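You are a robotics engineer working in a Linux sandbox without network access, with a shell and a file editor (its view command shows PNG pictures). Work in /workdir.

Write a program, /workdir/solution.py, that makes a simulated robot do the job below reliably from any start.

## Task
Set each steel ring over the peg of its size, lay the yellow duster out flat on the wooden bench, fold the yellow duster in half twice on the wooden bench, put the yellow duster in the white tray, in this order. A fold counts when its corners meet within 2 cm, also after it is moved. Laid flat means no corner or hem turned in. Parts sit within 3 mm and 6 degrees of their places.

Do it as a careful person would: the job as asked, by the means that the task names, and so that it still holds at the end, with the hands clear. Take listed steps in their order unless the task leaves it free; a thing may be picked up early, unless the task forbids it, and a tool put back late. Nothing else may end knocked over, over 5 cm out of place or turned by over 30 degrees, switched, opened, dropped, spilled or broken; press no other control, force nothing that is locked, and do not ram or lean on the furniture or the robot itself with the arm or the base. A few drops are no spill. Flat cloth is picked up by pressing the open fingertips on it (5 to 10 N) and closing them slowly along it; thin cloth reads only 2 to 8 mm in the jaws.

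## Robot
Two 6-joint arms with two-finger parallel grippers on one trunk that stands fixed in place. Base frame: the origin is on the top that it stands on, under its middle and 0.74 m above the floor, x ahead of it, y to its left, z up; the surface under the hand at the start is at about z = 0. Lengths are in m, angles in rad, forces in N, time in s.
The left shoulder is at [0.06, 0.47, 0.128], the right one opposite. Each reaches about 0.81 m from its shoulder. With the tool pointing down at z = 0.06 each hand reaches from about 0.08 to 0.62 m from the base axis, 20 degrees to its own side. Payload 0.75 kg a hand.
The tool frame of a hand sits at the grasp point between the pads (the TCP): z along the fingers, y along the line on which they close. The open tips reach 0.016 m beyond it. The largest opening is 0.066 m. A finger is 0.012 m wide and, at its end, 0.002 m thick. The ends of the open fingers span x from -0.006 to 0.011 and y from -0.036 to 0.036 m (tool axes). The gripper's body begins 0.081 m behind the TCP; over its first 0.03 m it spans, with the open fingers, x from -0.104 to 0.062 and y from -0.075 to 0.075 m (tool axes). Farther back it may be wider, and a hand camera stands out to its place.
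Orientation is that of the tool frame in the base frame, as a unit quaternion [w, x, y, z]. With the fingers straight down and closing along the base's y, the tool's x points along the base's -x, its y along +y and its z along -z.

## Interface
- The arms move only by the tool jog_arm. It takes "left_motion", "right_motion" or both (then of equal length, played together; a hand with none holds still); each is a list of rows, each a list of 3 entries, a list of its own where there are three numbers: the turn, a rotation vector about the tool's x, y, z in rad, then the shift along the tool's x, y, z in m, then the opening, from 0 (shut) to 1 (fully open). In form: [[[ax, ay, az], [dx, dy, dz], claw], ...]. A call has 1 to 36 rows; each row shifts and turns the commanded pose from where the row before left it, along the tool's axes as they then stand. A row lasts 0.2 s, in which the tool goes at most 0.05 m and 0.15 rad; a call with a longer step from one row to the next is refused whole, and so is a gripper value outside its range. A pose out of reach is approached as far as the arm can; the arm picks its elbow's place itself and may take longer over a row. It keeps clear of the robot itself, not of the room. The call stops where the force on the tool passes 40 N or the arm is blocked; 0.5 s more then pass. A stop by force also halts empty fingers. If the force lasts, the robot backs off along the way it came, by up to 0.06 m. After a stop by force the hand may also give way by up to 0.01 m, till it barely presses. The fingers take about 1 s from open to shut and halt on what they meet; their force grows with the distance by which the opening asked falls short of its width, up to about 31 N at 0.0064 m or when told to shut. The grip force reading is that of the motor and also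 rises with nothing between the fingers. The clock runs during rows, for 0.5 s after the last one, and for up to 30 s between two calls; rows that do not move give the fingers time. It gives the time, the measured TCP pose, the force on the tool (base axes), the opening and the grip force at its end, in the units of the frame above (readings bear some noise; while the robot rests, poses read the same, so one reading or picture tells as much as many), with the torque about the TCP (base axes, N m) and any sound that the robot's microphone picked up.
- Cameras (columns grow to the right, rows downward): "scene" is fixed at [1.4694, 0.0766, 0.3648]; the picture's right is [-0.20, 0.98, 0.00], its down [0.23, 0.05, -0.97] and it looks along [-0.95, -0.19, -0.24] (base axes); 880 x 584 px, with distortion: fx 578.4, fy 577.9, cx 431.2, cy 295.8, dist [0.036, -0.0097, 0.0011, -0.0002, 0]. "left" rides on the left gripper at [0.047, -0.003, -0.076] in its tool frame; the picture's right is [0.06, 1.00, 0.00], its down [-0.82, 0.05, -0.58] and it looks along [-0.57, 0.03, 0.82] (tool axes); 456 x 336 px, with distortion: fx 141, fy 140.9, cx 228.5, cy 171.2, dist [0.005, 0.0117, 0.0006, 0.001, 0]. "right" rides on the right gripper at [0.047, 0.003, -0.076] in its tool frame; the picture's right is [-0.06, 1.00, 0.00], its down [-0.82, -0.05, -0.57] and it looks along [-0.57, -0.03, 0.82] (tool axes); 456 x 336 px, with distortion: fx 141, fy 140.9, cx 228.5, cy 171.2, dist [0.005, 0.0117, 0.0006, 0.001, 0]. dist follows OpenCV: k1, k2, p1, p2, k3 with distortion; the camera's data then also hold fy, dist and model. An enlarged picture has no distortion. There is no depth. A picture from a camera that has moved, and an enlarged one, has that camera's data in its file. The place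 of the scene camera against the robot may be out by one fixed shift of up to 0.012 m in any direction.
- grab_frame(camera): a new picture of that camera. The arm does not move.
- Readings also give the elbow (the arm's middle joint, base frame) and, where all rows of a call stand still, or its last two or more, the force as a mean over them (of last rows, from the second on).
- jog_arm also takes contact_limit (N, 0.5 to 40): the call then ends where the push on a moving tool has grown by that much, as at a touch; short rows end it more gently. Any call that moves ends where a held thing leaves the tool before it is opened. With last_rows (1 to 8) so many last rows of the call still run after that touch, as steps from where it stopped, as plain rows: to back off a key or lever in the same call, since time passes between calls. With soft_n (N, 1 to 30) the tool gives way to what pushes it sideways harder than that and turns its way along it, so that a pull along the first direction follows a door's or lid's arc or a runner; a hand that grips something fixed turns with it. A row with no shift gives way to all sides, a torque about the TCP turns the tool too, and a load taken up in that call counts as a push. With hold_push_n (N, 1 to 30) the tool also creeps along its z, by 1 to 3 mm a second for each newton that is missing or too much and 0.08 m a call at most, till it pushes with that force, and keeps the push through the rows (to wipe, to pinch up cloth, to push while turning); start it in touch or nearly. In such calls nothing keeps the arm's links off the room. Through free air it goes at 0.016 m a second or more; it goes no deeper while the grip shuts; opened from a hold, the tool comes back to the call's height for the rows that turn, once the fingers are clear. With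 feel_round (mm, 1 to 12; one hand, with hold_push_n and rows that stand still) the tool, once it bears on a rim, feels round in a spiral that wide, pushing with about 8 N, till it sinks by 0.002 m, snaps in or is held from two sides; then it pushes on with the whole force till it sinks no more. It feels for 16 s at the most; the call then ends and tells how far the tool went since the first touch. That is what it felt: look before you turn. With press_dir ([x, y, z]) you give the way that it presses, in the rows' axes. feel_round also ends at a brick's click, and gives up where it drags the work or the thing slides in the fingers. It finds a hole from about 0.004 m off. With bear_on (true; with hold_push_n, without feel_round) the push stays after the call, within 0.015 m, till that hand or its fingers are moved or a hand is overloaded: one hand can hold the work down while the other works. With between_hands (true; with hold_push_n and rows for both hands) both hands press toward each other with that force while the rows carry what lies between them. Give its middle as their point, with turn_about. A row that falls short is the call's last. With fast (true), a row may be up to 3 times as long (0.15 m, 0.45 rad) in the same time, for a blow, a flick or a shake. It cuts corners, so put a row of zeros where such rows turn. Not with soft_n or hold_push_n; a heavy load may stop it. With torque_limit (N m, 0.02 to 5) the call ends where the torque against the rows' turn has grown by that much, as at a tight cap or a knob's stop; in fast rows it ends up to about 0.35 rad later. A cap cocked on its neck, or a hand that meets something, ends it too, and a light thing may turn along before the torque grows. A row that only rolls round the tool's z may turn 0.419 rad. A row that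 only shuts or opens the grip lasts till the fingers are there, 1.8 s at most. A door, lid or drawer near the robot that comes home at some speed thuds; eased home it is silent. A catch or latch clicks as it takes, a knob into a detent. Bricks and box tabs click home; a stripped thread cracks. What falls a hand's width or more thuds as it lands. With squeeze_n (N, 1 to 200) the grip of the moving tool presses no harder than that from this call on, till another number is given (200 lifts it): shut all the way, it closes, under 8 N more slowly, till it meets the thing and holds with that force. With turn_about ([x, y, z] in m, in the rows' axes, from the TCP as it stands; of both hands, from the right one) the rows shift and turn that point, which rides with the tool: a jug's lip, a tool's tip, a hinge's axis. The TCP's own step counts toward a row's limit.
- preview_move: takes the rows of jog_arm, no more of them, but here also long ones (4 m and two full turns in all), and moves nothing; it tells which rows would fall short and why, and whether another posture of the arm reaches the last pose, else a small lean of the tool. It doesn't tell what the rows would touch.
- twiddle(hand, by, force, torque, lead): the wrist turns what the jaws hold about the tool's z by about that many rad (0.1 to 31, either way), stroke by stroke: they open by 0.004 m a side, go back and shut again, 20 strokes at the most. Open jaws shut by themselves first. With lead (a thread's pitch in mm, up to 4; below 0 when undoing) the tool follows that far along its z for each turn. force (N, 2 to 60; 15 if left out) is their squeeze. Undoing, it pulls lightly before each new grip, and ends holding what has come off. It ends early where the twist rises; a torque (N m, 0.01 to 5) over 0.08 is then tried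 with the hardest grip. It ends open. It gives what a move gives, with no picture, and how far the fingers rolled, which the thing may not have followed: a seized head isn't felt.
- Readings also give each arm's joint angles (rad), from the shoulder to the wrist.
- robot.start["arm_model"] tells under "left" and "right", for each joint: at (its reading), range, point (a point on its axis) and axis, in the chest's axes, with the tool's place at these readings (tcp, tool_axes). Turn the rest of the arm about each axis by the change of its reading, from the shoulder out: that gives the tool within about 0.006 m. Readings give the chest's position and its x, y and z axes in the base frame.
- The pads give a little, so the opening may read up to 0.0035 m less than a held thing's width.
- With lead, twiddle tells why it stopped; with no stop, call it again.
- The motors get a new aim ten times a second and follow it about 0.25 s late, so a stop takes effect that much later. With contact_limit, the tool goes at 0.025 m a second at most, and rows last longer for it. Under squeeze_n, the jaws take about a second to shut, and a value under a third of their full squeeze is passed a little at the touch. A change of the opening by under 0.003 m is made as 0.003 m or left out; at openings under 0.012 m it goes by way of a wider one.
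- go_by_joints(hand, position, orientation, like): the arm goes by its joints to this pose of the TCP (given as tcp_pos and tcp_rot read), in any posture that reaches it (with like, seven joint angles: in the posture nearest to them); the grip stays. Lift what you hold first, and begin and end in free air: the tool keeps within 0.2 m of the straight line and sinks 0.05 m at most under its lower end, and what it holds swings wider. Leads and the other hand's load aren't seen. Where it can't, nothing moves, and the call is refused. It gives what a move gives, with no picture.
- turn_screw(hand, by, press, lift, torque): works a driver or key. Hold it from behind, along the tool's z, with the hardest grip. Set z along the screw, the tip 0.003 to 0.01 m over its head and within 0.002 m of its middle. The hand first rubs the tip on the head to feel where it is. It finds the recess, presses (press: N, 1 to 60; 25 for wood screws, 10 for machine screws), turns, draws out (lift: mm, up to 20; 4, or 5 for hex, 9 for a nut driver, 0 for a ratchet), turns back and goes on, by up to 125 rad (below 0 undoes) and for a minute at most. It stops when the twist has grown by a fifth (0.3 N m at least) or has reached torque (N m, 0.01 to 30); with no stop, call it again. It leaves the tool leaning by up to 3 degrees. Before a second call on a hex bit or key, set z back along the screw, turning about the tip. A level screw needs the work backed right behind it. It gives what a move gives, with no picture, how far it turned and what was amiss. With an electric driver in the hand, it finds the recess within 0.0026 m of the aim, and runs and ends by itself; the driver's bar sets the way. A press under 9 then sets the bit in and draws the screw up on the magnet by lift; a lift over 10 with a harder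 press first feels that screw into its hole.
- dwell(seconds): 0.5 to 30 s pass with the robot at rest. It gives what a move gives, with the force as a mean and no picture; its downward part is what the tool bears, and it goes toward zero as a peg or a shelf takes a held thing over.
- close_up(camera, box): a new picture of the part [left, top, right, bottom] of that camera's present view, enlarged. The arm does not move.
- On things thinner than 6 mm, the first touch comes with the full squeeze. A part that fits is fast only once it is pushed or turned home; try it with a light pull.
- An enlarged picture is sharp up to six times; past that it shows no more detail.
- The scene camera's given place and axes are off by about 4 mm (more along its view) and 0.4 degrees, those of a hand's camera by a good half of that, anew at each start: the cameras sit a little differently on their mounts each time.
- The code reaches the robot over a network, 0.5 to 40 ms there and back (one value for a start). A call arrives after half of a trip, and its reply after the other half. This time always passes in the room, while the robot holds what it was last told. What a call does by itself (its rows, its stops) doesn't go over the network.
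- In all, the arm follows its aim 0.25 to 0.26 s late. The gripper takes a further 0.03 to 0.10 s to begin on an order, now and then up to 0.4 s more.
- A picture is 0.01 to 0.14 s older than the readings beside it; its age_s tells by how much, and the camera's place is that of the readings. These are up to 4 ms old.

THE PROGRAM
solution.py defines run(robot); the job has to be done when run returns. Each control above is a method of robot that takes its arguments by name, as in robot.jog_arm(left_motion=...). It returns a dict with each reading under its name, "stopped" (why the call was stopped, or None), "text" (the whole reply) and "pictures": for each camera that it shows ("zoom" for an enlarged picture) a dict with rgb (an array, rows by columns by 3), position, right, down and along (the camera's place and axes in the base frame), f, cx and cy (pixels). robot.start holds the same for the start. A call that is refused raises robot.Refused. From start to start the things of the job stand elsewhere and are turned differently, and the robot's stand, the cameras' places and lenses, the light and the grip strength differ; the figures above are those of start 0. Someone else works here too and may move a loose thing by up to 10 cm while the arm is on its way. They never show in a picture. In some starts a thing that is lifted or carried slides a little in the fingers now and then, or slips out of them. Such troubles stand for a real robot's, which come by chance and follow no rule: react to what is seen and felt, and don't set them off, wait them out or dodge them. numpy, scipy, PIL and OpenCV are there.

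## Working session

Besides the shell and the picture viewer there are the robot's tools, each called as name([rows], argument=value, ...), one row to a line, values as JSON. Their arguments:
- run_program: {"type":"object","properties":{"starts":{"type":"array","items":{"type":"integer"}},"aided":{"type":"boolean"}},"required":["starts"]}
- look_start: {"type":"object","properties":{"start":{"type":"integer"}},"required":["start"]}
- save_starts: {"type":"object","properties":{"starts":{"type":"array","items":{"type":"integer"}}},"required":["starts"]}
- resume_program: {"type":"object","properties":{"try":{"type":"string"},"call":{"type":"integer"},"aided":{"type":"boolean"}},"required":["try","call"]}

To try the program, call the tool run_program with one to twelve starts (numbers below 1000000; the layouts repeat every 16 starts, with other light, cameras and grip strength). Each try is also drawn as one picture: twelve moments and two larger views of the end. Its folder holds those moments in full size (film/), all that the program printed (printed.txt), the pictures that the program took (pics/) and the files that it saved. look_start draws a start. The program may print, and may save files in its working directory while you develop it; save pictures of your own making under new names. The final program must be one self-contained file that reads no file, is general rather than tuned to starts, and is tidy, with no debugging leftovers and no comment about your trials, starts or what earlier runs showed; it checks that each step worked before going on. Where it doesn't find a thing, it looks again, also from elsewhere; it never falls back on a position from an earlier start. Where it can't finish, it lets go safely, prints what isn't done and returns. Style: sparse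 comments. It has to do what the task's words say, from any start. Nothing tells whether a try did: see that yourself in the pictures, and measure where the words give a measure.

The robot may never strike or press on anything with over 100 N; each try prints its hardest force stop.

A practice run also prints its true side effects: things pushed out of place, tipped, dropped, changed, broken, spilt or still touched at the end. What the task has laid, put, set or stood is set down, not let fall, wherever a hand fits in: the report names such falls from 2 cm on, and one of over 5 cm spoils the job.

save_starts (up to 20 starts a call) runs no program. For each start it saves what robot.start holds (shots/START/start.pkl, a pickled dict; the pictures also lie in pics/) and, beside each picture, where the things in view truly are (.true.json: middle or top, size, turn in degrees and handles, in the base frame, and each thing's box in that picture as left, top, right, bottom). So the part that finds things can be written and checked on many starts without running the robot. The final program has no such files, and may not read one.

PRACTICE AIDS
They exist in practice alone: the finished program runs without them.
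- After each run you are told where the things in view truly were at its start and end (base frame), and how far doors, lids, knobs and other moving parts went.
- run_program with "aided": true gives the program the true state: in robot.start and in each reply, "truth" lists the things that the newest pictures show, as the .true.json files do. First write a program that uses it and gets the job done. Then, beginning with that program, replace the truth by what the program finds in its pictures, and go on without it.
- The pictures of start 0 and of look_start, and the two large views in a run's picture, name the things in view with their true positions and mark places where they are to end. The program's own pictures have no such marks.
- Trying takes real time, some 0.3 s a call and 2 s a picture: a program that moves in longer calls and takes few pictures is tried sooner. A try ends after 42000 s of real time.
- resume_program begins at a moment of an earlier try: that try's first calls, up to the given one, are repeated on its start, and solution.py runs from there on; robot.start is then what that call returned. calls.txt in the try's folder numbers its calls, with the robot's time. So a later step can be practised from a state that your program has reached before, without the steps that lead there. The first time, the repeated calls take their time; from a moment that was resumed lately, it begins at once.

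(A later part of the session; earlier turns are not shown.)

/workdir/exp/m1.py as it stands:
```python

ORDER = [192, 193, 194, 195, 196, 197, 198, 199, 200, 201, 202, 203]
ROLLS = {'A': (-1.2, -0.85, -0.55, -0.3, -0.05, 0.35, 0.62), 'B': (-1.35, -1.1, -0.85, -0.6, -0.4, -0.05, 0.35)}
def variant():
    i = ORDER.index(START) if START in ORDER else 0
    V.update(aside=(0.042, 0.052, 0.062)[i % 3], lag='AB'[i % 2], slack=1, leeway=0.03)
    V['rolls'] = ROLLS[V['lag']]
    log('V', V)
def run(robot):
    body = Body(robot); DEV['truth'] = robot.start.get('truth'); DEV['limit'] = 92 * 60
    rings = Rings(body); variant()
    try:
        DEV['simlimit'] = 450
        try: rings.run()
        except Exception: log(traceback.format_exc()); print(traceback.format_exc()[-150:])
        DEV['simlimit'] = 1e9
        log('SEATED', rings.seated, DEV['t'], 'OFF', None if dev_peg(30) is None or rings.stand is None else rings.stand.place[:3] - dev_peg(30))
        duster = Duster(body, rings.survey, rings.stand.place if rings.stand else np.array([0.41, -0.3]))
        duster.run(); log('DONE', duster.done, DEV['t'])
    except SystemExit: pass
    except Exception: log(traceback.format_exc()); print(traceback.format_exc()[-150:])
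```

```bash
cd /workdir && wc -l src/*.py exp/m1.py && cat src/core.py
```

```text
   705 src/cloth.py
   689 src/cloth_v10.py
   705 src/cloth_v11.py
   372 src/cloth_v2.py
   451 src/cloth_v3.py
   483 src/cloth_v4.py
   514 src/cloth_v5.py
   554 src/cloth_v6.py
   570 src/cloth_v7.py
   638 src/cloth_v8.py
   687 src/cloth_v9.py
   353 src/core.py
   152 src/core_old.py
   273 src/core_v1.py
   353 src/core_v10.py
   353 src/core_v11.py
   324 src/core_v5.py
   353 src/core_v8.py
   353 src/core_v9.py
   132 src/dev.py
   128 src/dev_v10.py
   132 src/dev_v11.py
   150 src/dev_v6.py
   131 src/dev_v7.py
   114 src/dev_v8.py
   128 src/dev_v9.py
    16 src/main.py
   375 src/rings.py
   312 src/rings_v1.py
   375 src/rings_v10.py
   375 src/rings_v11.py
   369 src/rings_v7.py
   370 src/rings_v8.py
   375 src/rings_v9.py
   300 src/see.py
   151 src/see_old.py
   291 src/see_v1.py
   300 src/see_v11.py
   211 src/sheet.py
   205 src/sheet_v10.py
   205 src/sheet_v11.py
   175 src/sheet_v7.py
   193 src/sheet_v8.py
   205 src/sheet_v9.py
    21 exp/m1.py
 14621 total
from contextlib import contextmanager, suppress
from itertools import permutations

import cv2
import numpy as np
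from scipy.ndimage import gaussian_filter1d, maximum_filter
from scipy.optimize import least_squares
from scipy.spatial.transform import Rotation

UP = np.array([0.0, 0.0, 1.0])
DOWN = np.diag([-1.0, 1.0, -1.0])
TIP = 0.016
JAW = 0.066
TILT, ROLL, BOTH = (1, 0), (0, 1), (1, 1)
UPPER_ARM, FOREARM, WRIST = 0.306, 0.3, 0.2
# Expected errors of an arm: six joint offsets, its base's shift, its camera's turn and shift.
ARM_ERRORS = np.r_[[0.011] * 3, [0.035] * 3, [0.004] * 3, [0.005] * 3, [0.002] * 3]
# How far each joint rests from its command: by its load, and to either side by its friction.
SAG = np.array([0.0, 0.018, 0.003, 0.0, 0.004, 0.002])
PLAY = np.array([0.007, 0.022, 0.025, 0.02, 0.014, 0.013])
# Balls that cover a gripper: their places in tool axes and their radii.
BULK = np.array([[0, 0.022, -0.015, 0.025], [0, -0.022, -0.015, 0.025], [0, 0.038, -0.085, 0.038], [0, -0.038, -0.085, 0.038],
                 [0.025, 0, -0.09, 0.038], [-0.07, 0, -0.1, 0.036], [0, 0, -0.15, 0.05]])


class Trouble(Exception):
    """A step could not be done."""


def turn(vector):
    return Rotation.from_rotvec(vector).as_matrix()


def turn_of(matrix):
    return Rotation.from_matrix(matrix).as_rotvec()


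def norm(v):
    return np.linalg.norm(v, axis=-1)


def unit(v):
    return v / np.maximum(norm(v), 1e-9)[..., None]


def limited(v, length):
    return v * length / max(length, norm(v))


def wrap(angle):
    return (angle + np.pi) % (2 * np.pi) - np.pi


def heading(v):
    return np.arctan2(v[1], v[0])


def level(angle):
    return np.array([np.cos(angle), np.sin(angle), 0.0])


def at(point, z):
    return np.array([point[0], point[1], z])


def moved(pose, shift):
    return np.r_[pose[:3] + shift, pose[3:]]


def axes_of(pose):
    """Tool axes of a pose [x, y, z, yaw, tilt, roll]; tilt points the fingers ahead."""
    return Rotation.from_euler("ZYX", [pose[3], -pose[4], pose[5]]).as_matrix() @ DOWN


def eye(distance, angle=0.09):
    """A point in the hand camera's clear view, in tool axes."""
    return np.array([0.047 - distance * np.sin(angle), 0.0, distance * np.cos(angle) - 0.076])


def room(ours, theirs):
    return (norm(ours[:, None, :3] - theirs[:, :3]) - ours[:, None, 3] - theirs[:, 3]).min()


class Hand:
    """One arm. Poses are true ones; `errors` ties them to what the motors read."""

    def __init__(self, side, start):
        self.side = side
        self.sign = 1 if side == "left" else -1
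        self.shoulder = np.array(start["chest position"]) + start["arm_model"][side]["point"][1]
        self.errors = np.zeros(len(ARM_ERRORS))
        self.read(start)
        self.sent = self.reading
        self.home = [*self.angles[:6], 0.0]
        self.adrift = False
        self.grip = 1.0
        self.lens = start["pictures"][side]
        pos, rot = self.reading
        axes = np.c_[self.lens["right"], self.lens["down"], self.lens["along"]]
        self.mount = (self.lens["position"] - pos) @ rot, Rotation.from_matrix(rot.T @ axes).as_matrix()

    def read(self, reply):
        w, x, y, z = reply[self.side + "_tcp_rot"]
        self.reading = np.array(reply[self.side + "_tcp_pos"]), Rotation.from_quat([x, y, z, w]).as_matrix()
        self.force = np.array(reply[self.side + "_force"])
        self.width = reply[self.side + "_width"]
        self.angles = reply[self.side + "_joint angles"]

    def joints(self, pos, rot):
        """Points and axes of the six joints."""
        wrist = pos - WRIST * rot[:, 2]
        span = wrist - self.shoulder
        side = level(heading(span) + np.pi / 2)
        lift = np.arccos(min(1.0, (UPPER_ARM ** 2 + span @ span - FOREARM ** 2) / (2 * UPPER_ARM * norm(span))))
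        elbow = self.shoulder + UPPER_ARM * turn(-lift * side) @ unit(span)
        fore = unit(wrist - elbow)
        return (np.array([self.shoulder, self.shoulder, elbow, wrist, wrist, wrist]),
                np.array([UP, side, side, fore, unit(np.cross(fore, rot[:, 2])), rot[:, 2]]))

    def true(self, pos, rot):
        points, axes = self.joints(pos, rot)
        shifted = pos
        for point, axis, offset in zip(points[::-1], axes[::-1], self.errors[5::-1]):
            swing = turn(axis * offset)
            shifted, rot = point + swing @ (shifted - point), swing @ rot
        return shifted + self.errors[6:9], rot

    def as_read(self, pose):
        wanted = axes_of(pose)
        pos, rot = pose[:3], wanted
        for _ in range(3):
            true_pos, true_rot = self.true(pos, rot)
            pos, rot = pos + pose[:3] - true_pos, wanted @ true_rot.T @ rot
        return pos, rot

    def pose_of(self, reading):
        pos, rot = self.true(*reading)
        yaw, pitch, roll = Rotation.from_matrix(rot @ DOWN).as_euler("ZYX")
        return np.r_[pos, self.bearing(pos) + wrap(yaw - self.bearing(pos)), -pitch, roll]

    @property
    def now(self):
        return self.pose_of(self.reading)

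    @property
    def aim(self):
        return self.pose_of(self.sent)

    @property
    def tips(self):
        pos, rot = self.true(*self.reading)
        return pos + TIP * rot[:, 2]

    @property
    def rest(self):
        return self.pose(np.array([0.3, 0.33 * self.sign, 0.23]))

    def camera(self, reading):
        pos, rot = self.true(*reading)
        return pos + rot @ (self.mount[0] + self.errors[12:]), rot @ turn(self.errors[9:12]) @ self.mount[1]

    def bearing(self, point):
        return heading(np.asarray(point)[:2] - self.shoulder[:2])

    def reaches(self, pose, spare=0.012):
        pos, rot = self.as_read(pose)
        points, axes = self.joints(pos, rot)
        return (norm(points[3] - self.shoulder) < UPPER_ARM + FOREARM - spare
                and points[2, 2] - self.shoulder[2] > 0.048 + spare
                and axes[3] @ axes[5] > np.cos(2.19 - 6 * spare))

    def pose(self, point, yaw=None, tilt=0.0, spot=(0.0, 0.0, 0.0), spare=0.012, roll=0.0, give=TILT):
        """A pose with the tool's spot at the point, which gives in tilt or roll as far as the reach needs."""
        bearing = self.bearing(point)
        yaw = bearing if yaw is None else bearing + wrap(yaw - bearing)
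        way = unit(level(bearing - yaw)[:2] * give)
        for extra in np.arange(0, 1.3, 0.04):
            pose = np.r_[point, yaw, np.array([tilt, roll]) + extra * way]
            pose[:3] -= axes_of(pose) @ spot
            if self.reaches(pose, spare):
                return pose
        raise Trouble(f"the {self.side} hand does not reach {np.round(point, 2)}")

    def balls(self, pose):
        """[x, y, z, radius] of balls that cover the gripper and the forearm."""
        rot = axes_of(pose)
        elbow, wrist = self.joints(pose[:3], rot)[0][2:4]
        return np.r_[np.c_[pose[:3] + BULK[:, :3] @ rot.T, BULK[:, 3]], np.c_[np.linspace(wrist, elbow, 6), np.full(6, 0.05)]]

    def rates(self, pose):
        """Change of the pose with each joint."""
        points, axes = self.joints(*self.as_read(pose))
        angles = np.c_[UP, -level(pose[3] + np.pi / 2), -axes_of(pose)[:, 0]]
        return np.r_[np.cross(axes, pose[:3] - points).T, np.linalg.solve(angles, axes.T)]

    def row(self, pose, grip):
        """The row from the commanded pose to this one, drawn in where it lies beyond the arm's length."""
        last_pos, last_rot = self.sent
        pos, rot = self.as_read(pose)
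        span = pos - WRIST * rot[:, 2] - self.shoulder
        furthest = np.sqrt(max(0.01, (UPPER_ARM + FOREARM - 0.0015) ** 2 - span[2] ** 2))
        pos = pos - max(0.0, norm(span[:2]) - furthest) * level(heading(span))
        swing, step = limited(turn_of(last_rot.T @ rot), 0.149), limited((pos - last_pos) @ last_rot, 0.0495)
        self.sent, self.grip = (last_pos + last_rot @ step, last_rot @ turn(swing)), float(grip)
        return [swing.tolist(), step.tolist(), self.grip]


class Body:
    """Moves the hands, keeps track of their commanded poses and takes their pictures."""

    def __init__(self, robot):
        self.robot = robot
        self.left = Hand("left", robot.start)
        self.right = Hand("right", robot.start)
        self.hands = (self.left, self.right)
        self.stopped = False

    def other(self, hand):
        return self.right if hand is self.left else self.left

    def note(self, reply):
        for hand in self.hands:
            hand.read(reply)
        return reply

    def play(self, tracks, **options):
        """Runs {hand: [(pose, grip), ...]}, a row an entry. False if it did not run as asked."""
        for first in range(0, len(next(iter(tracks.values()))), 36):
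            rows = {hand.side + "_motion": [hand.row(*step) for step in track[first:first + 36]]
                    for hand, track in tracks.items()}
            try:
                reply = self.note(self.robot.jog_arm(**rows, **options))
            except self.robot.Refused as refusal:
                for hand in tracks:
                    hand.sent, hand.adrift = hand.reading, True
                raise Trouble(f"a move was refused: {refusal}") from None
            dev_note(self, reply, rows, options)  # dev
            self.stopped = bool(reply["stopped"])
            if self.stopped or "out of reach" in reply["text"]:
                lost = [hand for hand in tracks if self.stopped or norm((hand.now - hand.aim)[:3]) > 0.03]
                for hand in tracks:
                    hand.adrift = True
                    hand.sent = hand.reading if hand in lost else hand.sent
                if lost:
                    return False
        return True

    def anchor(self, hand, pose, like):
        """Goes by the joints, which also makes the arm's commanded pose known again after a stop."""
        pos, rot = hand.as_read(pose)
        orientation = np.roll(Rotation.from_matrix(rot).as_quat(), 1).tolist()
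        with suppress(self.robot.Refused):
            reply = self.note(self.robot.go_by_joints(hand=hand.side, position=pos.tolist(), orientation=orientation, like=like))
            hand.sent, hand.adrift = (pos, rot), False
            dev_note(self, reply)  # dev

    def move(self, goals, speed=0.22, grip=None, hold=0, **options):
        """Moves {hand: pose or list of poses} together on straight legs."""
        paths = {hand: np.vstack([hand.aim, poses]) for hand, poses in goals.items()}
        tracks = {hand: [] for hand in goals}
        for leg in range(1, len(next(iter(paths.values())))):
            steps = [path[leg] - path[leg - 1] for path in paths.values()]
            rows = int(max(max(norm(step[:3]) / (0.2 * speed), norm(step[3:]) / 0.125) for step in steps)) + 1
            for hand, path in paths.items():
                opening = hand.grip if grip is None else min(1.0, grip / JAW)
                tracks[hand] += [(pose, opening) for pose in np.linspace(path[leg - 1], path[leg], rows + 1)[1:]]
        return self.play({hand: track + track[-1:] * hold for hand, track in tracks.items()}, **options)

    def shift(self, hand, shift, **options):
        return self.move({hand: moved(hand.aim, shift)}, **options)

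    def rise(self, hand, z):
        """Goes straight up until the readings show the height."""
        for _ in range(3):
            if hand.now[2] < z:
                self.shift(hand, (z + 0.015 - hand.now[2]) * UP, speed=0.1)

    def turns(self, legs):
        """Who goes when: both hands at once, or one after the other where that leaves them more room."""
        if len(legs) == 1:
            return [legs]
        left, right = ([hand.balls(pose) for pose in np.linspace(*legs[hand][:2], 9)] for hand in self.hands)
        rooms = np.array([[room(ours, theirs) for theirs in right] for ours in left])
        orders = [(rooms.diagonal().min() + 0.005, [self.hands]),
                  (min(rooms[:, 0].min(), rooms[-1].min()), [[self.left], [self.right]]),
                  (min(rooms[0].min(), rooms[:, -1].min()), [[self.right], [self.left]])]
        if orders[0][0] < 0.03: log('   rooms', [round(o[0] * 1000) for o in orders])  # dev
        return max(orders, key=lambda order: min(order[0], 0.03))[1]

    def travel(self, goals, height=0.09, **options):
        """Goes to {hand: pose} at no less than the height, and makes up for a stop on the way."""
        def raised(pose):
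            return moved(pose, max(0.0, height - pose[2]) * UP)

        for _ in range(3):
            for hand in goals:
                if abs(hand.angles[4]) > 2.3 or hand.angles[5] < 0:
                    log('UNWIND', hand.side, hand.angles)  # dev
                    self.anchor(hand, hand.pose(at(hand.shoulder + 0.4 * level(hand.bearing(hand.now)), 0.24)), hand.home)
            legs = {hand: [raised(hand.aim), raised(goal), goal] for hand, goal in goals.items()}
            for hands in self.turns(legs):
                if not self.move({hand: legs[hand] for hand in hands}, **options):
                    break
            if all(norm((hand.now - goal)[:3]) < 0.03 for hand, goal in goals.items()):
                for hand, goal in goals.items():
                    if hand.adrift and goal[2] > 0.085:
                        self.anchor(hand, goal, hand.angles)
                return
            for hand in goals:
                hand.sent, hand.adrift = hand.reading, True
        raise Trouble("an arm is held up")

    def alone(self, hand, goal, height, **options):
        """Travels with one hand while the other gets out of the way."""
        other = self.other(hand)
        if other.sign * other.aim[1] > 0.3:
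            self.travel({hand: goal}, height, **options)
        elif hand.width < hand.grip * JAW + 0.005:
            self.travel({other: other.rest, hand: goal}, height, **options)
        else:
            self.travel({other: other.rest})
            self.travel({hand: goal}, height, **options)

    def ease(self, goals, tolerance, way=-UP, **options):
        """Arrives at {hand: pose} with each joint's friction taken up for going on that way."""
        leads, backs = {}, {}
        for hand, goal in goals.items():
            rates = hand.rates(goal)
            onward = np.linalg.solve(rates, [*way, 0, 0, 0])
            ways = np.where(onward < -0.1, -1.0, 1.0)
            leads[hand] = rates @ (ways * PLAY - SAG)
            backs[hand] = -rates @ (2.4 * ways * PLAY + 0.006 * onward)
        for _ in range(3):
            self.move({hand: [goal + leads[hand] + share * backs[hand] for share in (1.2, 0.25)]
                       for hand, goal in goals.items()}, speed=0.14, **options)
            self.move({hand: goal + hand.aim - hand.now for hand, goal in goals.items()}, speed=0.05)
            leads = {hand: hand.aim - hand.now for hand in goals}
            for hand, goal in goals.items(): log('   ease', (hand.now - goal) * 1000)  # dev
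            if all(norm((hand.now - goal)[:3] * [1, 1, 0.3]) < tolerance for hand, goal in goals.items()):
                return True
        return False

    def picture(self, hand, point, zoom):
        """An enlarged picture from the hand's camera, centred on the point as far as it can be."""
        pos, rot = hand.camera(hand.reading)
        local = (point - pos) @ rot
        size = np.array(hand.lens["rgb"].shape[1::-1])
        middle = hand.lens["f"] * local[:2] / max(local[2], 0.01) + [hand.lens["cx"], hand.lens["cy"]]
        corner = np.clip(middle - size / zoom / 2, 0, size - size / zoom)
        box = np.r_[corner, corner + size / zoom].astype(int).tolist()
        reply = self.robot.close_up(camera=hand.side, box=box)
        dev_pic(reply, hand.side, box, self)  # dev
        return View(reply["pictures"]["zoom"], hand)
```

```bash
cd /workdir && cat src/rings.py
```

```text
GRASP = np.array([0.0, 0.0, 0.010])
RED = -0.22
TURNED = 2.45
SEARCH = (("right", (0.53, -0.26), 1.3), ("right", (0.3, -0.15), 0.3), ("right", (0.57, -0.17), None),
          ("right", (0.4, -0.03), None), ("left", (0.52, -0.1), -1.4), ("left", (0.3, 0.0), -0.6),
          ("left", (0.62, 0.04), None), ("right", (0.69, -0.13), TURNED), ("right", (0.71, -0.25), TURNED),
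          ("right", (0.68, -0.03), TURNED), ("right", (0.2, -0.1), None), ("right", (0.55, -0.42), -0.9),
          ("left", (0.4, 0.22), None))


class Held:
    """A ring in the jaws: its middle in tool axes, and the tool's tilt that makes it level."""

    def __init__(self, hand, ring):
        pose = hand.now
        rot = axes_of(pose)
        axis = ring.axis @ rot
        self.bore = ring.bore
        self.middle = (ring.middle - pose[:3]) @ rot
        self.tilt = np.arctan2(-axis[0], -axis[2])


class Rings:
    """Finds the rings and sets each over its peg."""

    def __init__(self, body):
        self.body = body
        self.survey = Survey(body.hands)
        self.stand = None
        self.loose = {}
        self.seated = set()
        self.axes = dict.fromkeys(BORES, UP)
        self.unseen = dict.fromkeys(BORES, 0)
        self.tried = {bore: [] for bore in BORES}

    def missing(self):
        return [bore for bore in BORES if bore not in self.seated]

    def run(self):
        for count in range(32):
            if not self.missing():
                return
            if DEV['t'] > DEV.get('simlimit', 1e9): return  # dev
            try:
                if self.stand is None or not self.loose:
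                    self.search(*((1, 0.012) if count else (6, 0.05)))
                self.fetch(min(self.loose, key=self.effort))
            except Trouble as trouble:
                pass  # PRINT
                log('TROUBLE', trouble)  # dev

    def effort(self, bore):
        return norm(self.loose[bore].place[:3] - self.body.right.shoulder) + 0.1 * len(self.tried[bore])

    @contextmanager
    def watching(self, hand, point, distance, yaw=None):
        """Holds the camera over a point. Turned round, the hand sees a far one from above, between its fingers."""
        body, bearing = self.body, hand.bearing(point)
        if yaw != TURNED:
            body.alone(hand, hand.pose(point, yaw, spot=eye(distance, 0.24 - distance / 4)), 0.8 * distance - 0.05, grip=JAW, hold=1)
            yield
            return
        way = [hand.pose(at(hand.shoulder + 0.46 * level(bearing), 0.2), bearing + swing) for swing in (0.0, TURNED)]
        point = at(hand.shoulder + limited(at(point - hand.shoulder, 0.0), 0.715), point[2])
        pose = hand.pose(point, bearing + TURNED, spot=eye(0.25, 0.9), spare=0.02, give=BOTH)
        body.alone(hand, way[0], 0.2, grip=JAW)
        body.move({hand: [way[1], pose]}, hold=2)
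        try:
            yield
        finally:
            body.move({hand: way[::-1]})

    def search(self, least, slack):
        """Looks over the bench until the stand and a ring are known."""
        looks = list(SEARCH)
        for count, (side, place, yaw) in enumerate(looks):
            if count >= least + len(looks) - len(SEARCH) and self.stand and self.loose:
                return
            hand, centre = getattr(self.body, side), at(place, 0.0)
            with suppress(Trouble):
                with self.watching(hand, centre, 0.35, yaw):
                    DEV['tag'] = 'survey'  # dev
                    view = self.body.picture(hand, centre, 1.4)
                    for top in self.spots(view, centre, 0.3, 0.34 if least > 1 else 0.24)[:8]:
                        DEV['tag'] = 'spot'  # dev
                        close = self.body.picture(hand, top, min(6.0, 24 * norm(top - view.pos)))
                        self.note(close, fit_ring(close, top, 0.005 if least > 1 else 0.009, self.missing()), slack)
                self.survey.solve()
                view.locate()
                pegs = self.see_stand(view, centre, slack)
                self.survey.solve()
                if pegs and self.stand is None and len(looks) < len(SEARCH) + 3:
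                    looks.insert(count + 1, ("right", np.mean(pegs, 0), 1.3))
            dev_marks(self)  # dev
        if self.stand is None or not self.loose:
            raise Trouble("the stand or the rings are not to be seen")

    def spots(self, view, centre, half, least=0.3):
        """Tops of what may be rings, apart from those that are done."""
        tops = []
        for top in spot_rings(view, centre, half, least):
            raised = view.ground(view.project(top), SEAT + THICK)
            pegs = [bore for bore in BORES if self.stand and norm(raised - peg_top(self.stand.place, bore)) < 0.016]
            if not self.seated.intersection(pegs) and view.clear(top + 0.011 * ROUND).all():
                tops.append(raised if pegs else top)
        return tops

    def see_stand(self, view, centre, slack):
        """Keeps a sighting of the row of pegs if it is plain which is which; gives the tops that showed."""
        fits = {bore: fit_peg(view, top, bore, 0.004) for bore, top in spot_pegs(view, centre, 0.3).items()}
        tops = {bore: top for bore, (top, score) in fits.items() if score > 0.5}
        log('   pegs', {b: round(float(s), 2) for b, (t, s) in fits.items()})  # dev
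        if len(tops) >= 4:
            first, last = max(tops), min(tops)
            yaw = heading(tops[last] - tops[first])
            place = np.r_[tops[first] - PEG_PLACE[first] * level(yaw), yaw]
            off = np.inf if self.stand is None else norm((place - self.stand.place)[:2])
            whole = len(tops) >= 5 and (first, last) == (BORES[0], BORES[-1])
            if whole and off > 1.5 * slack:
                self.stand = Mark(place, PEG_TOP, 0.0003)
            if whole or off < min(0.025, 1.5 * slack):
                for bore, top in tops.items():
                    self.survey.add(view, self.stand, top, PEG_PLACE[bore])
        return list(tops.values())

    def note(self, view, ring, slack):
        """Keeps a sighting of a ring; False if it is a poor one or the ring is on its peg."""
        log('   ring', ring.bore, ring.top, round(np.degrees(ring.tilt)), round(ring.score, 2))  # dev
        if ring.score < 0.62 or view.clear(ring.top + ROUND * OUTER[ring.bore] / 2).mean() < 0.9:
            return False
        if self.stand and self.sits(view, ring):
            self.seated.add(ring.bore)
            self.loose.pop(ring.bore, None)
            return False
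        mark = self.loose.get(ring.bore)
        if mark is None or norm(mark.place[:3] - ring.top) > slack:
            rivals = [bore for bore, other in self.loose.items() if norm(other.place[:3] - ring.top) < 0.025]
            if (mark or rivals) and norm(ring.top - view.pos) > 0.42:
                return False
            self.loose = {bore: other for bore, other in self.loose.items() if bore not in rivals}
            mark = self.loose[ring.bore] = Mark(np.r_[ring.top, 0.0], THICK + BOARD / 2 if ring.top[2] < 0.036 else ring.top[2], 0.006)
        self.survey.add(view, mark, ring.top, ranged=True)
        self.axes[ring.bore] = ring.axis
        return True

    def sits(self, view, ring, peg=None, leeway=0.004):
        peg = peg_top(self.stand.place, ring.bore) if peg is None else peg
        off = norm((view.ground(view.project(ring.top), SEAT + THICK) - peg)[:2])
        return off < leeway and ring.tilt < 0.15 and ring.top[2] < SEAT + THICK + 0.011

    def fetch(self, bore):
        body, top = self.body, self.loose[bore].place[:3]

        def lean(hand):
            try:
                return hand.pose(top, spot=GRASP, spare=0.003)[4]
            except Trouble:
                return np.pi

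        hand = body.right if lean(body.right) <= max(0.7, lean(body.left)) else body.left
        view, ring = self.inspect(hand, bore)
        held = self.grasp(hand, view, ring)
        try:
            if hand is body.right and self.seat(hand, held):
                return
        except Trouble:
            self.stage(hand, held)
            raise
        self.stage(hand, held)

    def inspect(self, hand, bore):
        """A last close look at a ring, which follows it if it has been moved."""
        mark = self.loose.pop(bore)
        top = mark.place[:3]
        for _ in range(3):
            lean = self.axes[bore] @ level(hand.bearing(top))
            averted = lean > (0.15 if self.tried[bore] else 0.3)
            turned = norm((top - hand.shoulder)[:2]) > (0.64 if lean < 0.5 else 0.4) and averted != self.unseen[bore] % 2
            with self.watching(hand, top, 0.17, TURNED if turned else None):
                DEV['tag'] = f'ring{bore}'  # dev
                view = self.body.picture(hand, top, 5.0 if turned else 3.0)
                ring = fit_ring(view, top, 0.009, self.missing())
                rest = THICK + self.ground_under(view, ring, ring.top[2])
                if ring.tilt < 0.1 and ring.top[2] > rest + 0.011 and abs((ring.top - self.stand.place[:3]) @ level(self.stand.place[3] + np.pi / 2)) > 0.05:
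                    # A level ring beside the stand cannot float: it is a larger one, lower down.
                    top = view.ground(view.project(ring.top), rest)
                    ring = fit_ring(view, top, 0.005, self.missing())
                found = ring.score > 0.62 and abs(ring.top[2] - top[2]) < 0.012
                wide = None if found else self.body.picture(hand, top, 1.2)
            if found:
                if ring.bore == bore:
                    self.loose[bore] = mark
                if not self.note(view, ring, 0.007):
                    raise Trouble("that ring needs no moving")
                mark = self.loose.pop(ring.bore)
                self.survey.solve()
                rest = THICK + self.ground_under(view, ring, mark.place[2])
                rests = ring.tilt < 0.1 and abs(mark.place[2] - rest) < 0.011
                if rests:
                    mark.height, mark.leeway = rest, 0.0005
                    self.survey.solve()
                view.locate()
                return view, Ring(mark.place[:3], ring.lean * (not rests), ring.bore, ring.score)
            spots = [spot for spot in self.spots(wide, top, 0.15)
                     if all(norm(spot - other.place[:3]) > 0.025 for other in self.loose.values())]
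            if not spots:
                break
            top = min(spots, key=lambda spot: norm(spot - top))
        self.unseen[bore] += 1
        raise Trouble(f"the {bore} mm ring is not where it was")

    @staticmethod
    def ground_under(view, ring, z):
        """Height of what a level ring lies on, told by the colour round it."""
        around = ring.top - THICK * UP + ROUND * (OUTER[ring.bore] / 2 + 0.008)
        red = (yellowness(view.sample(view.logs, view.project(around))) < RED).mean()
        return BOARD * (red > 0.55 or (red > 0.15 and z > THICK + BOARD / 2))

    def clutter(self, view, centre, half, boards):
        """Places round a point, and which of them something stands on."""
        places, logs, valid = view.plan(centre, half)
        hue = yellowness(logs)
        taken = valid & ((hue > 0.35) | (boards & (hue < RED)))
        for bore, mark in self.loose.items():
            taken |= norm((places - mark.place[:3])[..., :2]) < OUTER[bore] / 2 + 0.003
        if self.stand and centre[2] < SEAT:
            along = (places - self.stand.place[:3]) @ turn(self.stand.place[3] * UP)
            taken |= (abs(along[..., 0] - 0.12) < 0.162) & (abs(along[..., 1]) < 0.035 - 0.05 * along[..., 0])
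        return places, taken

    def grasp(self, hand, view, ring):
        body = self.body
        radius = OUTER[ring.bore] / 2
        opening = min(JAW, 2 * radius + 0.02)
        places, taken = self.clutter(view, at(ring.middle, max(0.0, ring.middle[2] - THICK / 2)), 0.06, ring.middle[2] < 0.013)
        wanted = body.right.pose(peg_top(self.stand.place, ring.bore) + 0.03 * UP, spot=GRASP)[4]
        choices = []
        for swing in np.radians(np.arange(-90, 91, 10)):
            yaw = hand.bearing(ring.middle) + swing
            ahead, aside = ring.axis @ level(yaw), ring.axis @ level(yaw + np.pi / 2)
            tilt = np.clip(wanted - np.arcsin(ahead), -0.45, 0.6)
            try:
                pose = hand.pose(ring.middle + (0.002 + 0.003 * ring.tilt) * UP, yaw, tilt, GRASP, 0.006)
            except Trouble:
                continue
            local = abs((places - ring.middle) @ turn(yaw * UP))
            fingers = (local[..., 0] < 0.011) & (local[..., 1] > radius) & (local[..., 1] < opening / 2 + 0.007)
            cost = 6 * taken[fingers].mean() + 0.25 * swing ** 2 + 3 * abs(aside) + 3 * abs(pose[4] - tilt)
            cost += sum(np.cos(yaw - tried) ** 6 for tried in self.tried[ring.bore][-3:])
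            choices.append((cost + 20 * max(0.0, abs(pose[4]) - 0.85), pose))
        if not choices:
            raise Trouble(f"the {ring.bore} mm ring is out of reach")
        pose = min(choices, key=lambda choice: choice[0])[1]
        dev_grasp(hand, ring, pose)  # dev
        body.ease({hand: moved(pose, (0.016 + radius * np.sin(ring.tilt) / 2) * UP)}, 0.0025, grip=opening)
        for push in range(3):
            if hand.now[2] < pose[2] + 0.002 or (push and hand.force[2] > 9):
                break
            body.shift(hand, (pose[2] - hand.now[2]) * UP, speed=0.06)
        if hand.now[2] < pose[2] + 0.006 + 0.008 * ring.tilt:
            body.move({hand: hand.aim}, grip=0.0)
            if -0.004 < hand.width - 2 * radius < 0.0013:
                held = Held(hand, ring)
                body.rise(hand, hand.now[2] + 0.02)
                return held
            body.move({hand: hand.aim}, grip=opening)
        body.rise(hand, pose[2] + 0.035)
        self.tried[ring.bore].append(pose[3])
        self.loose[ring.bore] = Mark(np.r_[ring.top, 0.0], ring.top[2], 0.006)
        raise Trouble(f"the {ring.bore} mm ring was not gripped well")

    @staticmethod
    def check_grip(hand, held):
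        if hand.width < OUTER[held.bore] - 0.008:
            raise Trouble(f"the {held.bore} mm ring slipped out")

    def stage(self, hand, held):
        """Sets a held ring down on free bench, where the right hand can take it squarely."""
        body, centre = self.body, np.array([0.26, -0.04, 0.0])
        if hand.width < 0.015:
            return
        tilt = np.clip(held.tilt, -0.4, 0.85)
        body.alone(hand, hand.pose(at(centre, 0.05) + 0.07 * level(hand.bearing(centre)), tilt=tilt, spot=held.middle), 0.1)
        self.check_grip(hand, held)
        DEV['tag'] = 'stage'  # dev
        view = body.picture(hand, centre, 1.0)
        places, taken = self.clutter(view, centre, 0.12, True)
        for top in spot_rings(view, centre, 0.14):
            taken |= norm(places - top) < 0.03
        room = np.minimum(cv2.distanceTransform((~taken).astype(np.uint8), cv2.DIST_L2, 5) * GRID, 0.06)
        spot = places[np.unravel_index((room - 0.3 * norm(places - centre)).argmax(), room.shape)]
        lowest = THICK / 2 + OUTER[held.bore] / 2 * abs(np.sin(tilt - held.tilt))
        pose = hand.pose(at(spot, lowest + 0.008), tilt=tilt, spot=held.middle, spare=0.003)
        body.move({hand: moved(pose, 0.05 * UP)})
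        body.ease({hand: pose}, 0.006)
        body.shift(hand, -0.007 * UP)
        body.move({hand: hand.aim}, grip=OUTER[held.bore] + 0.016)
        body.rise(hand, hand.now[2] + 0.03)
        self.loose[held.bore] = Mark(np.r_[at(spot, THICK), 0.0], THICK, 0.006)

    def sight(self, hand, held, least):
        """Measures the peg and the held ring in one picture."""
        top = peg_top(self.stand.place, held.bore)
        self.body.travel({hand: hand.pose(top, tilt=held.tilt, spot=eye(0.14, -0.02))}, 0.1, hold=1)
        self.check_grip(hand, held)
        rot = axes_of(hand.now)
        guess = hand.now[:3] + rot @ held.middle + THICK / 2 * UP
        DEV['tag'] = f'peg{held.bore}'  # dev
        view = self.body.picture(hand, 0.35 * top + 0.65 * guess, 2.2)
        peg, score = fit_peg(view, top, held.bore, 0.008)
        log('   peg', (peg - top) * 1000, round(score, 2))  # dev
        if score < 0.45:
            self.stand, stand = None, self.stand
            self.see_stand(self.body.picture(hand, top, 1.0), top, 0.0)
            raise Trouble(f"the {held.bore} mm peg is not where it was")
        if norm(peg - top) > 0.004:
            self.stand = Mark(self.stand.place + np.r_[peg - top, 0.0], PEG_TOP, 0.0003)
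        self.survey.add(view, self.stand, peg, PEG_PLACE[held.bore])
        self.survey.solve()
        pixel = view.project(peg)
        view.locate()
        ring = fit_ring(view, guess, 0.009, [held.bore], 0.004, known=True)
        peg = view.ground(pixel, PEG_TOP)
        dev_held(hand, held, ring, peg)  # dev
        if ring.score < least:
            raise Trouble(f"the {held.bore} mm ring is not to be seen in the jaws")
        return peg, Held(hand, ring)

    def seat(self, hand, held):
        """Brings a held ring down over its peg. False if it has to be gripped anew."""
        body, drift = self.body, np.zeros(3)
        for attempt, dither in enumerate((-0.0007, -0.0017, 0.0005)):
            top = peg_top(self.stand.place, held.bore)
            if not -0.3 < held.tilt < 0.6 or hand.pose(top + 0.025 * UP, None, held.tilt, held.middle, 0.003)[4] > held.tilt + 0.05:
                return False
            peg, seen = self.sight(hand, held, 0.53 if attempt else 0.3)
            held.middle = seen.middle
            held.tilt += (seen.tilt - held.tilt) * (1.0 if abs(seen.tilt - held.tilt) > 0.05 else 0.7)
            over = peg + (THICK / 2 + 0.004) * UP + dither * level(hand.bearing(peg))
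            goal = hand.pose(over - drift, None, held.tilt, held.middle, 0.003)
            if goal[4] > held.tilt + 0.05 or held.tilt > 0.7:
                return False
            body.ease({hand: goal}, 0.0009)
            self.check_grip(hand, held)
            dev_over(self, hand, held, peg)  # dev
            width = hand.width
            for step in (0.008, 0.006, 0.005, 0.004, 0.004):
                body.shift(hand, -step * UP)
                sunk, astray = goal[2] - hand.now[2], at(hand.now - goal, 0.0)
                log('   sunk', (hand.now - goal) * 1000)  # dev
                if sunk < 0.005 and norm(astray - drift) > 0.003:
                    drift = 0.6 * astray
                    break
                if sunk > 0.0155 or hand.force[2] > 11:
                    break
            if sunk > (0.0132 if hand.width > width - 0.0015 else 0.015):
                body.move({hand: hand.aim}, grip=OUTER[held.bore] + 0.012)
                self.confirm(hand, held.bore, peg)
                return True
            body.rise(hand, goal[2] + 0.012)
        return False

    def confirm(self, hand, bore, peg):
        top = at(peg, SEAT + THICK)
        self.body.move({hand: [moved(hand.aim, 0.045 * UP), hand.pose(top, tilt=0.2, spot=eye(0.16, 0.25))]}, hold=1)
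        DEV['tag'] = f'placed{bore}'  # dev
        view = self.body.picture(hand, top, 3.0)
        ring = fit_ring(view, top, 0.012, [bore], known=True)
        dev_placed(view, ring, peg)  # dev
        if ring.score > 0.35 and self.sits(view, ring, peg):
            self.seated.add(bore)
        else:
            self.loose[bore] = Mark(np.r_[ring.top, 0.0], ring.top[2], 0.006)
```

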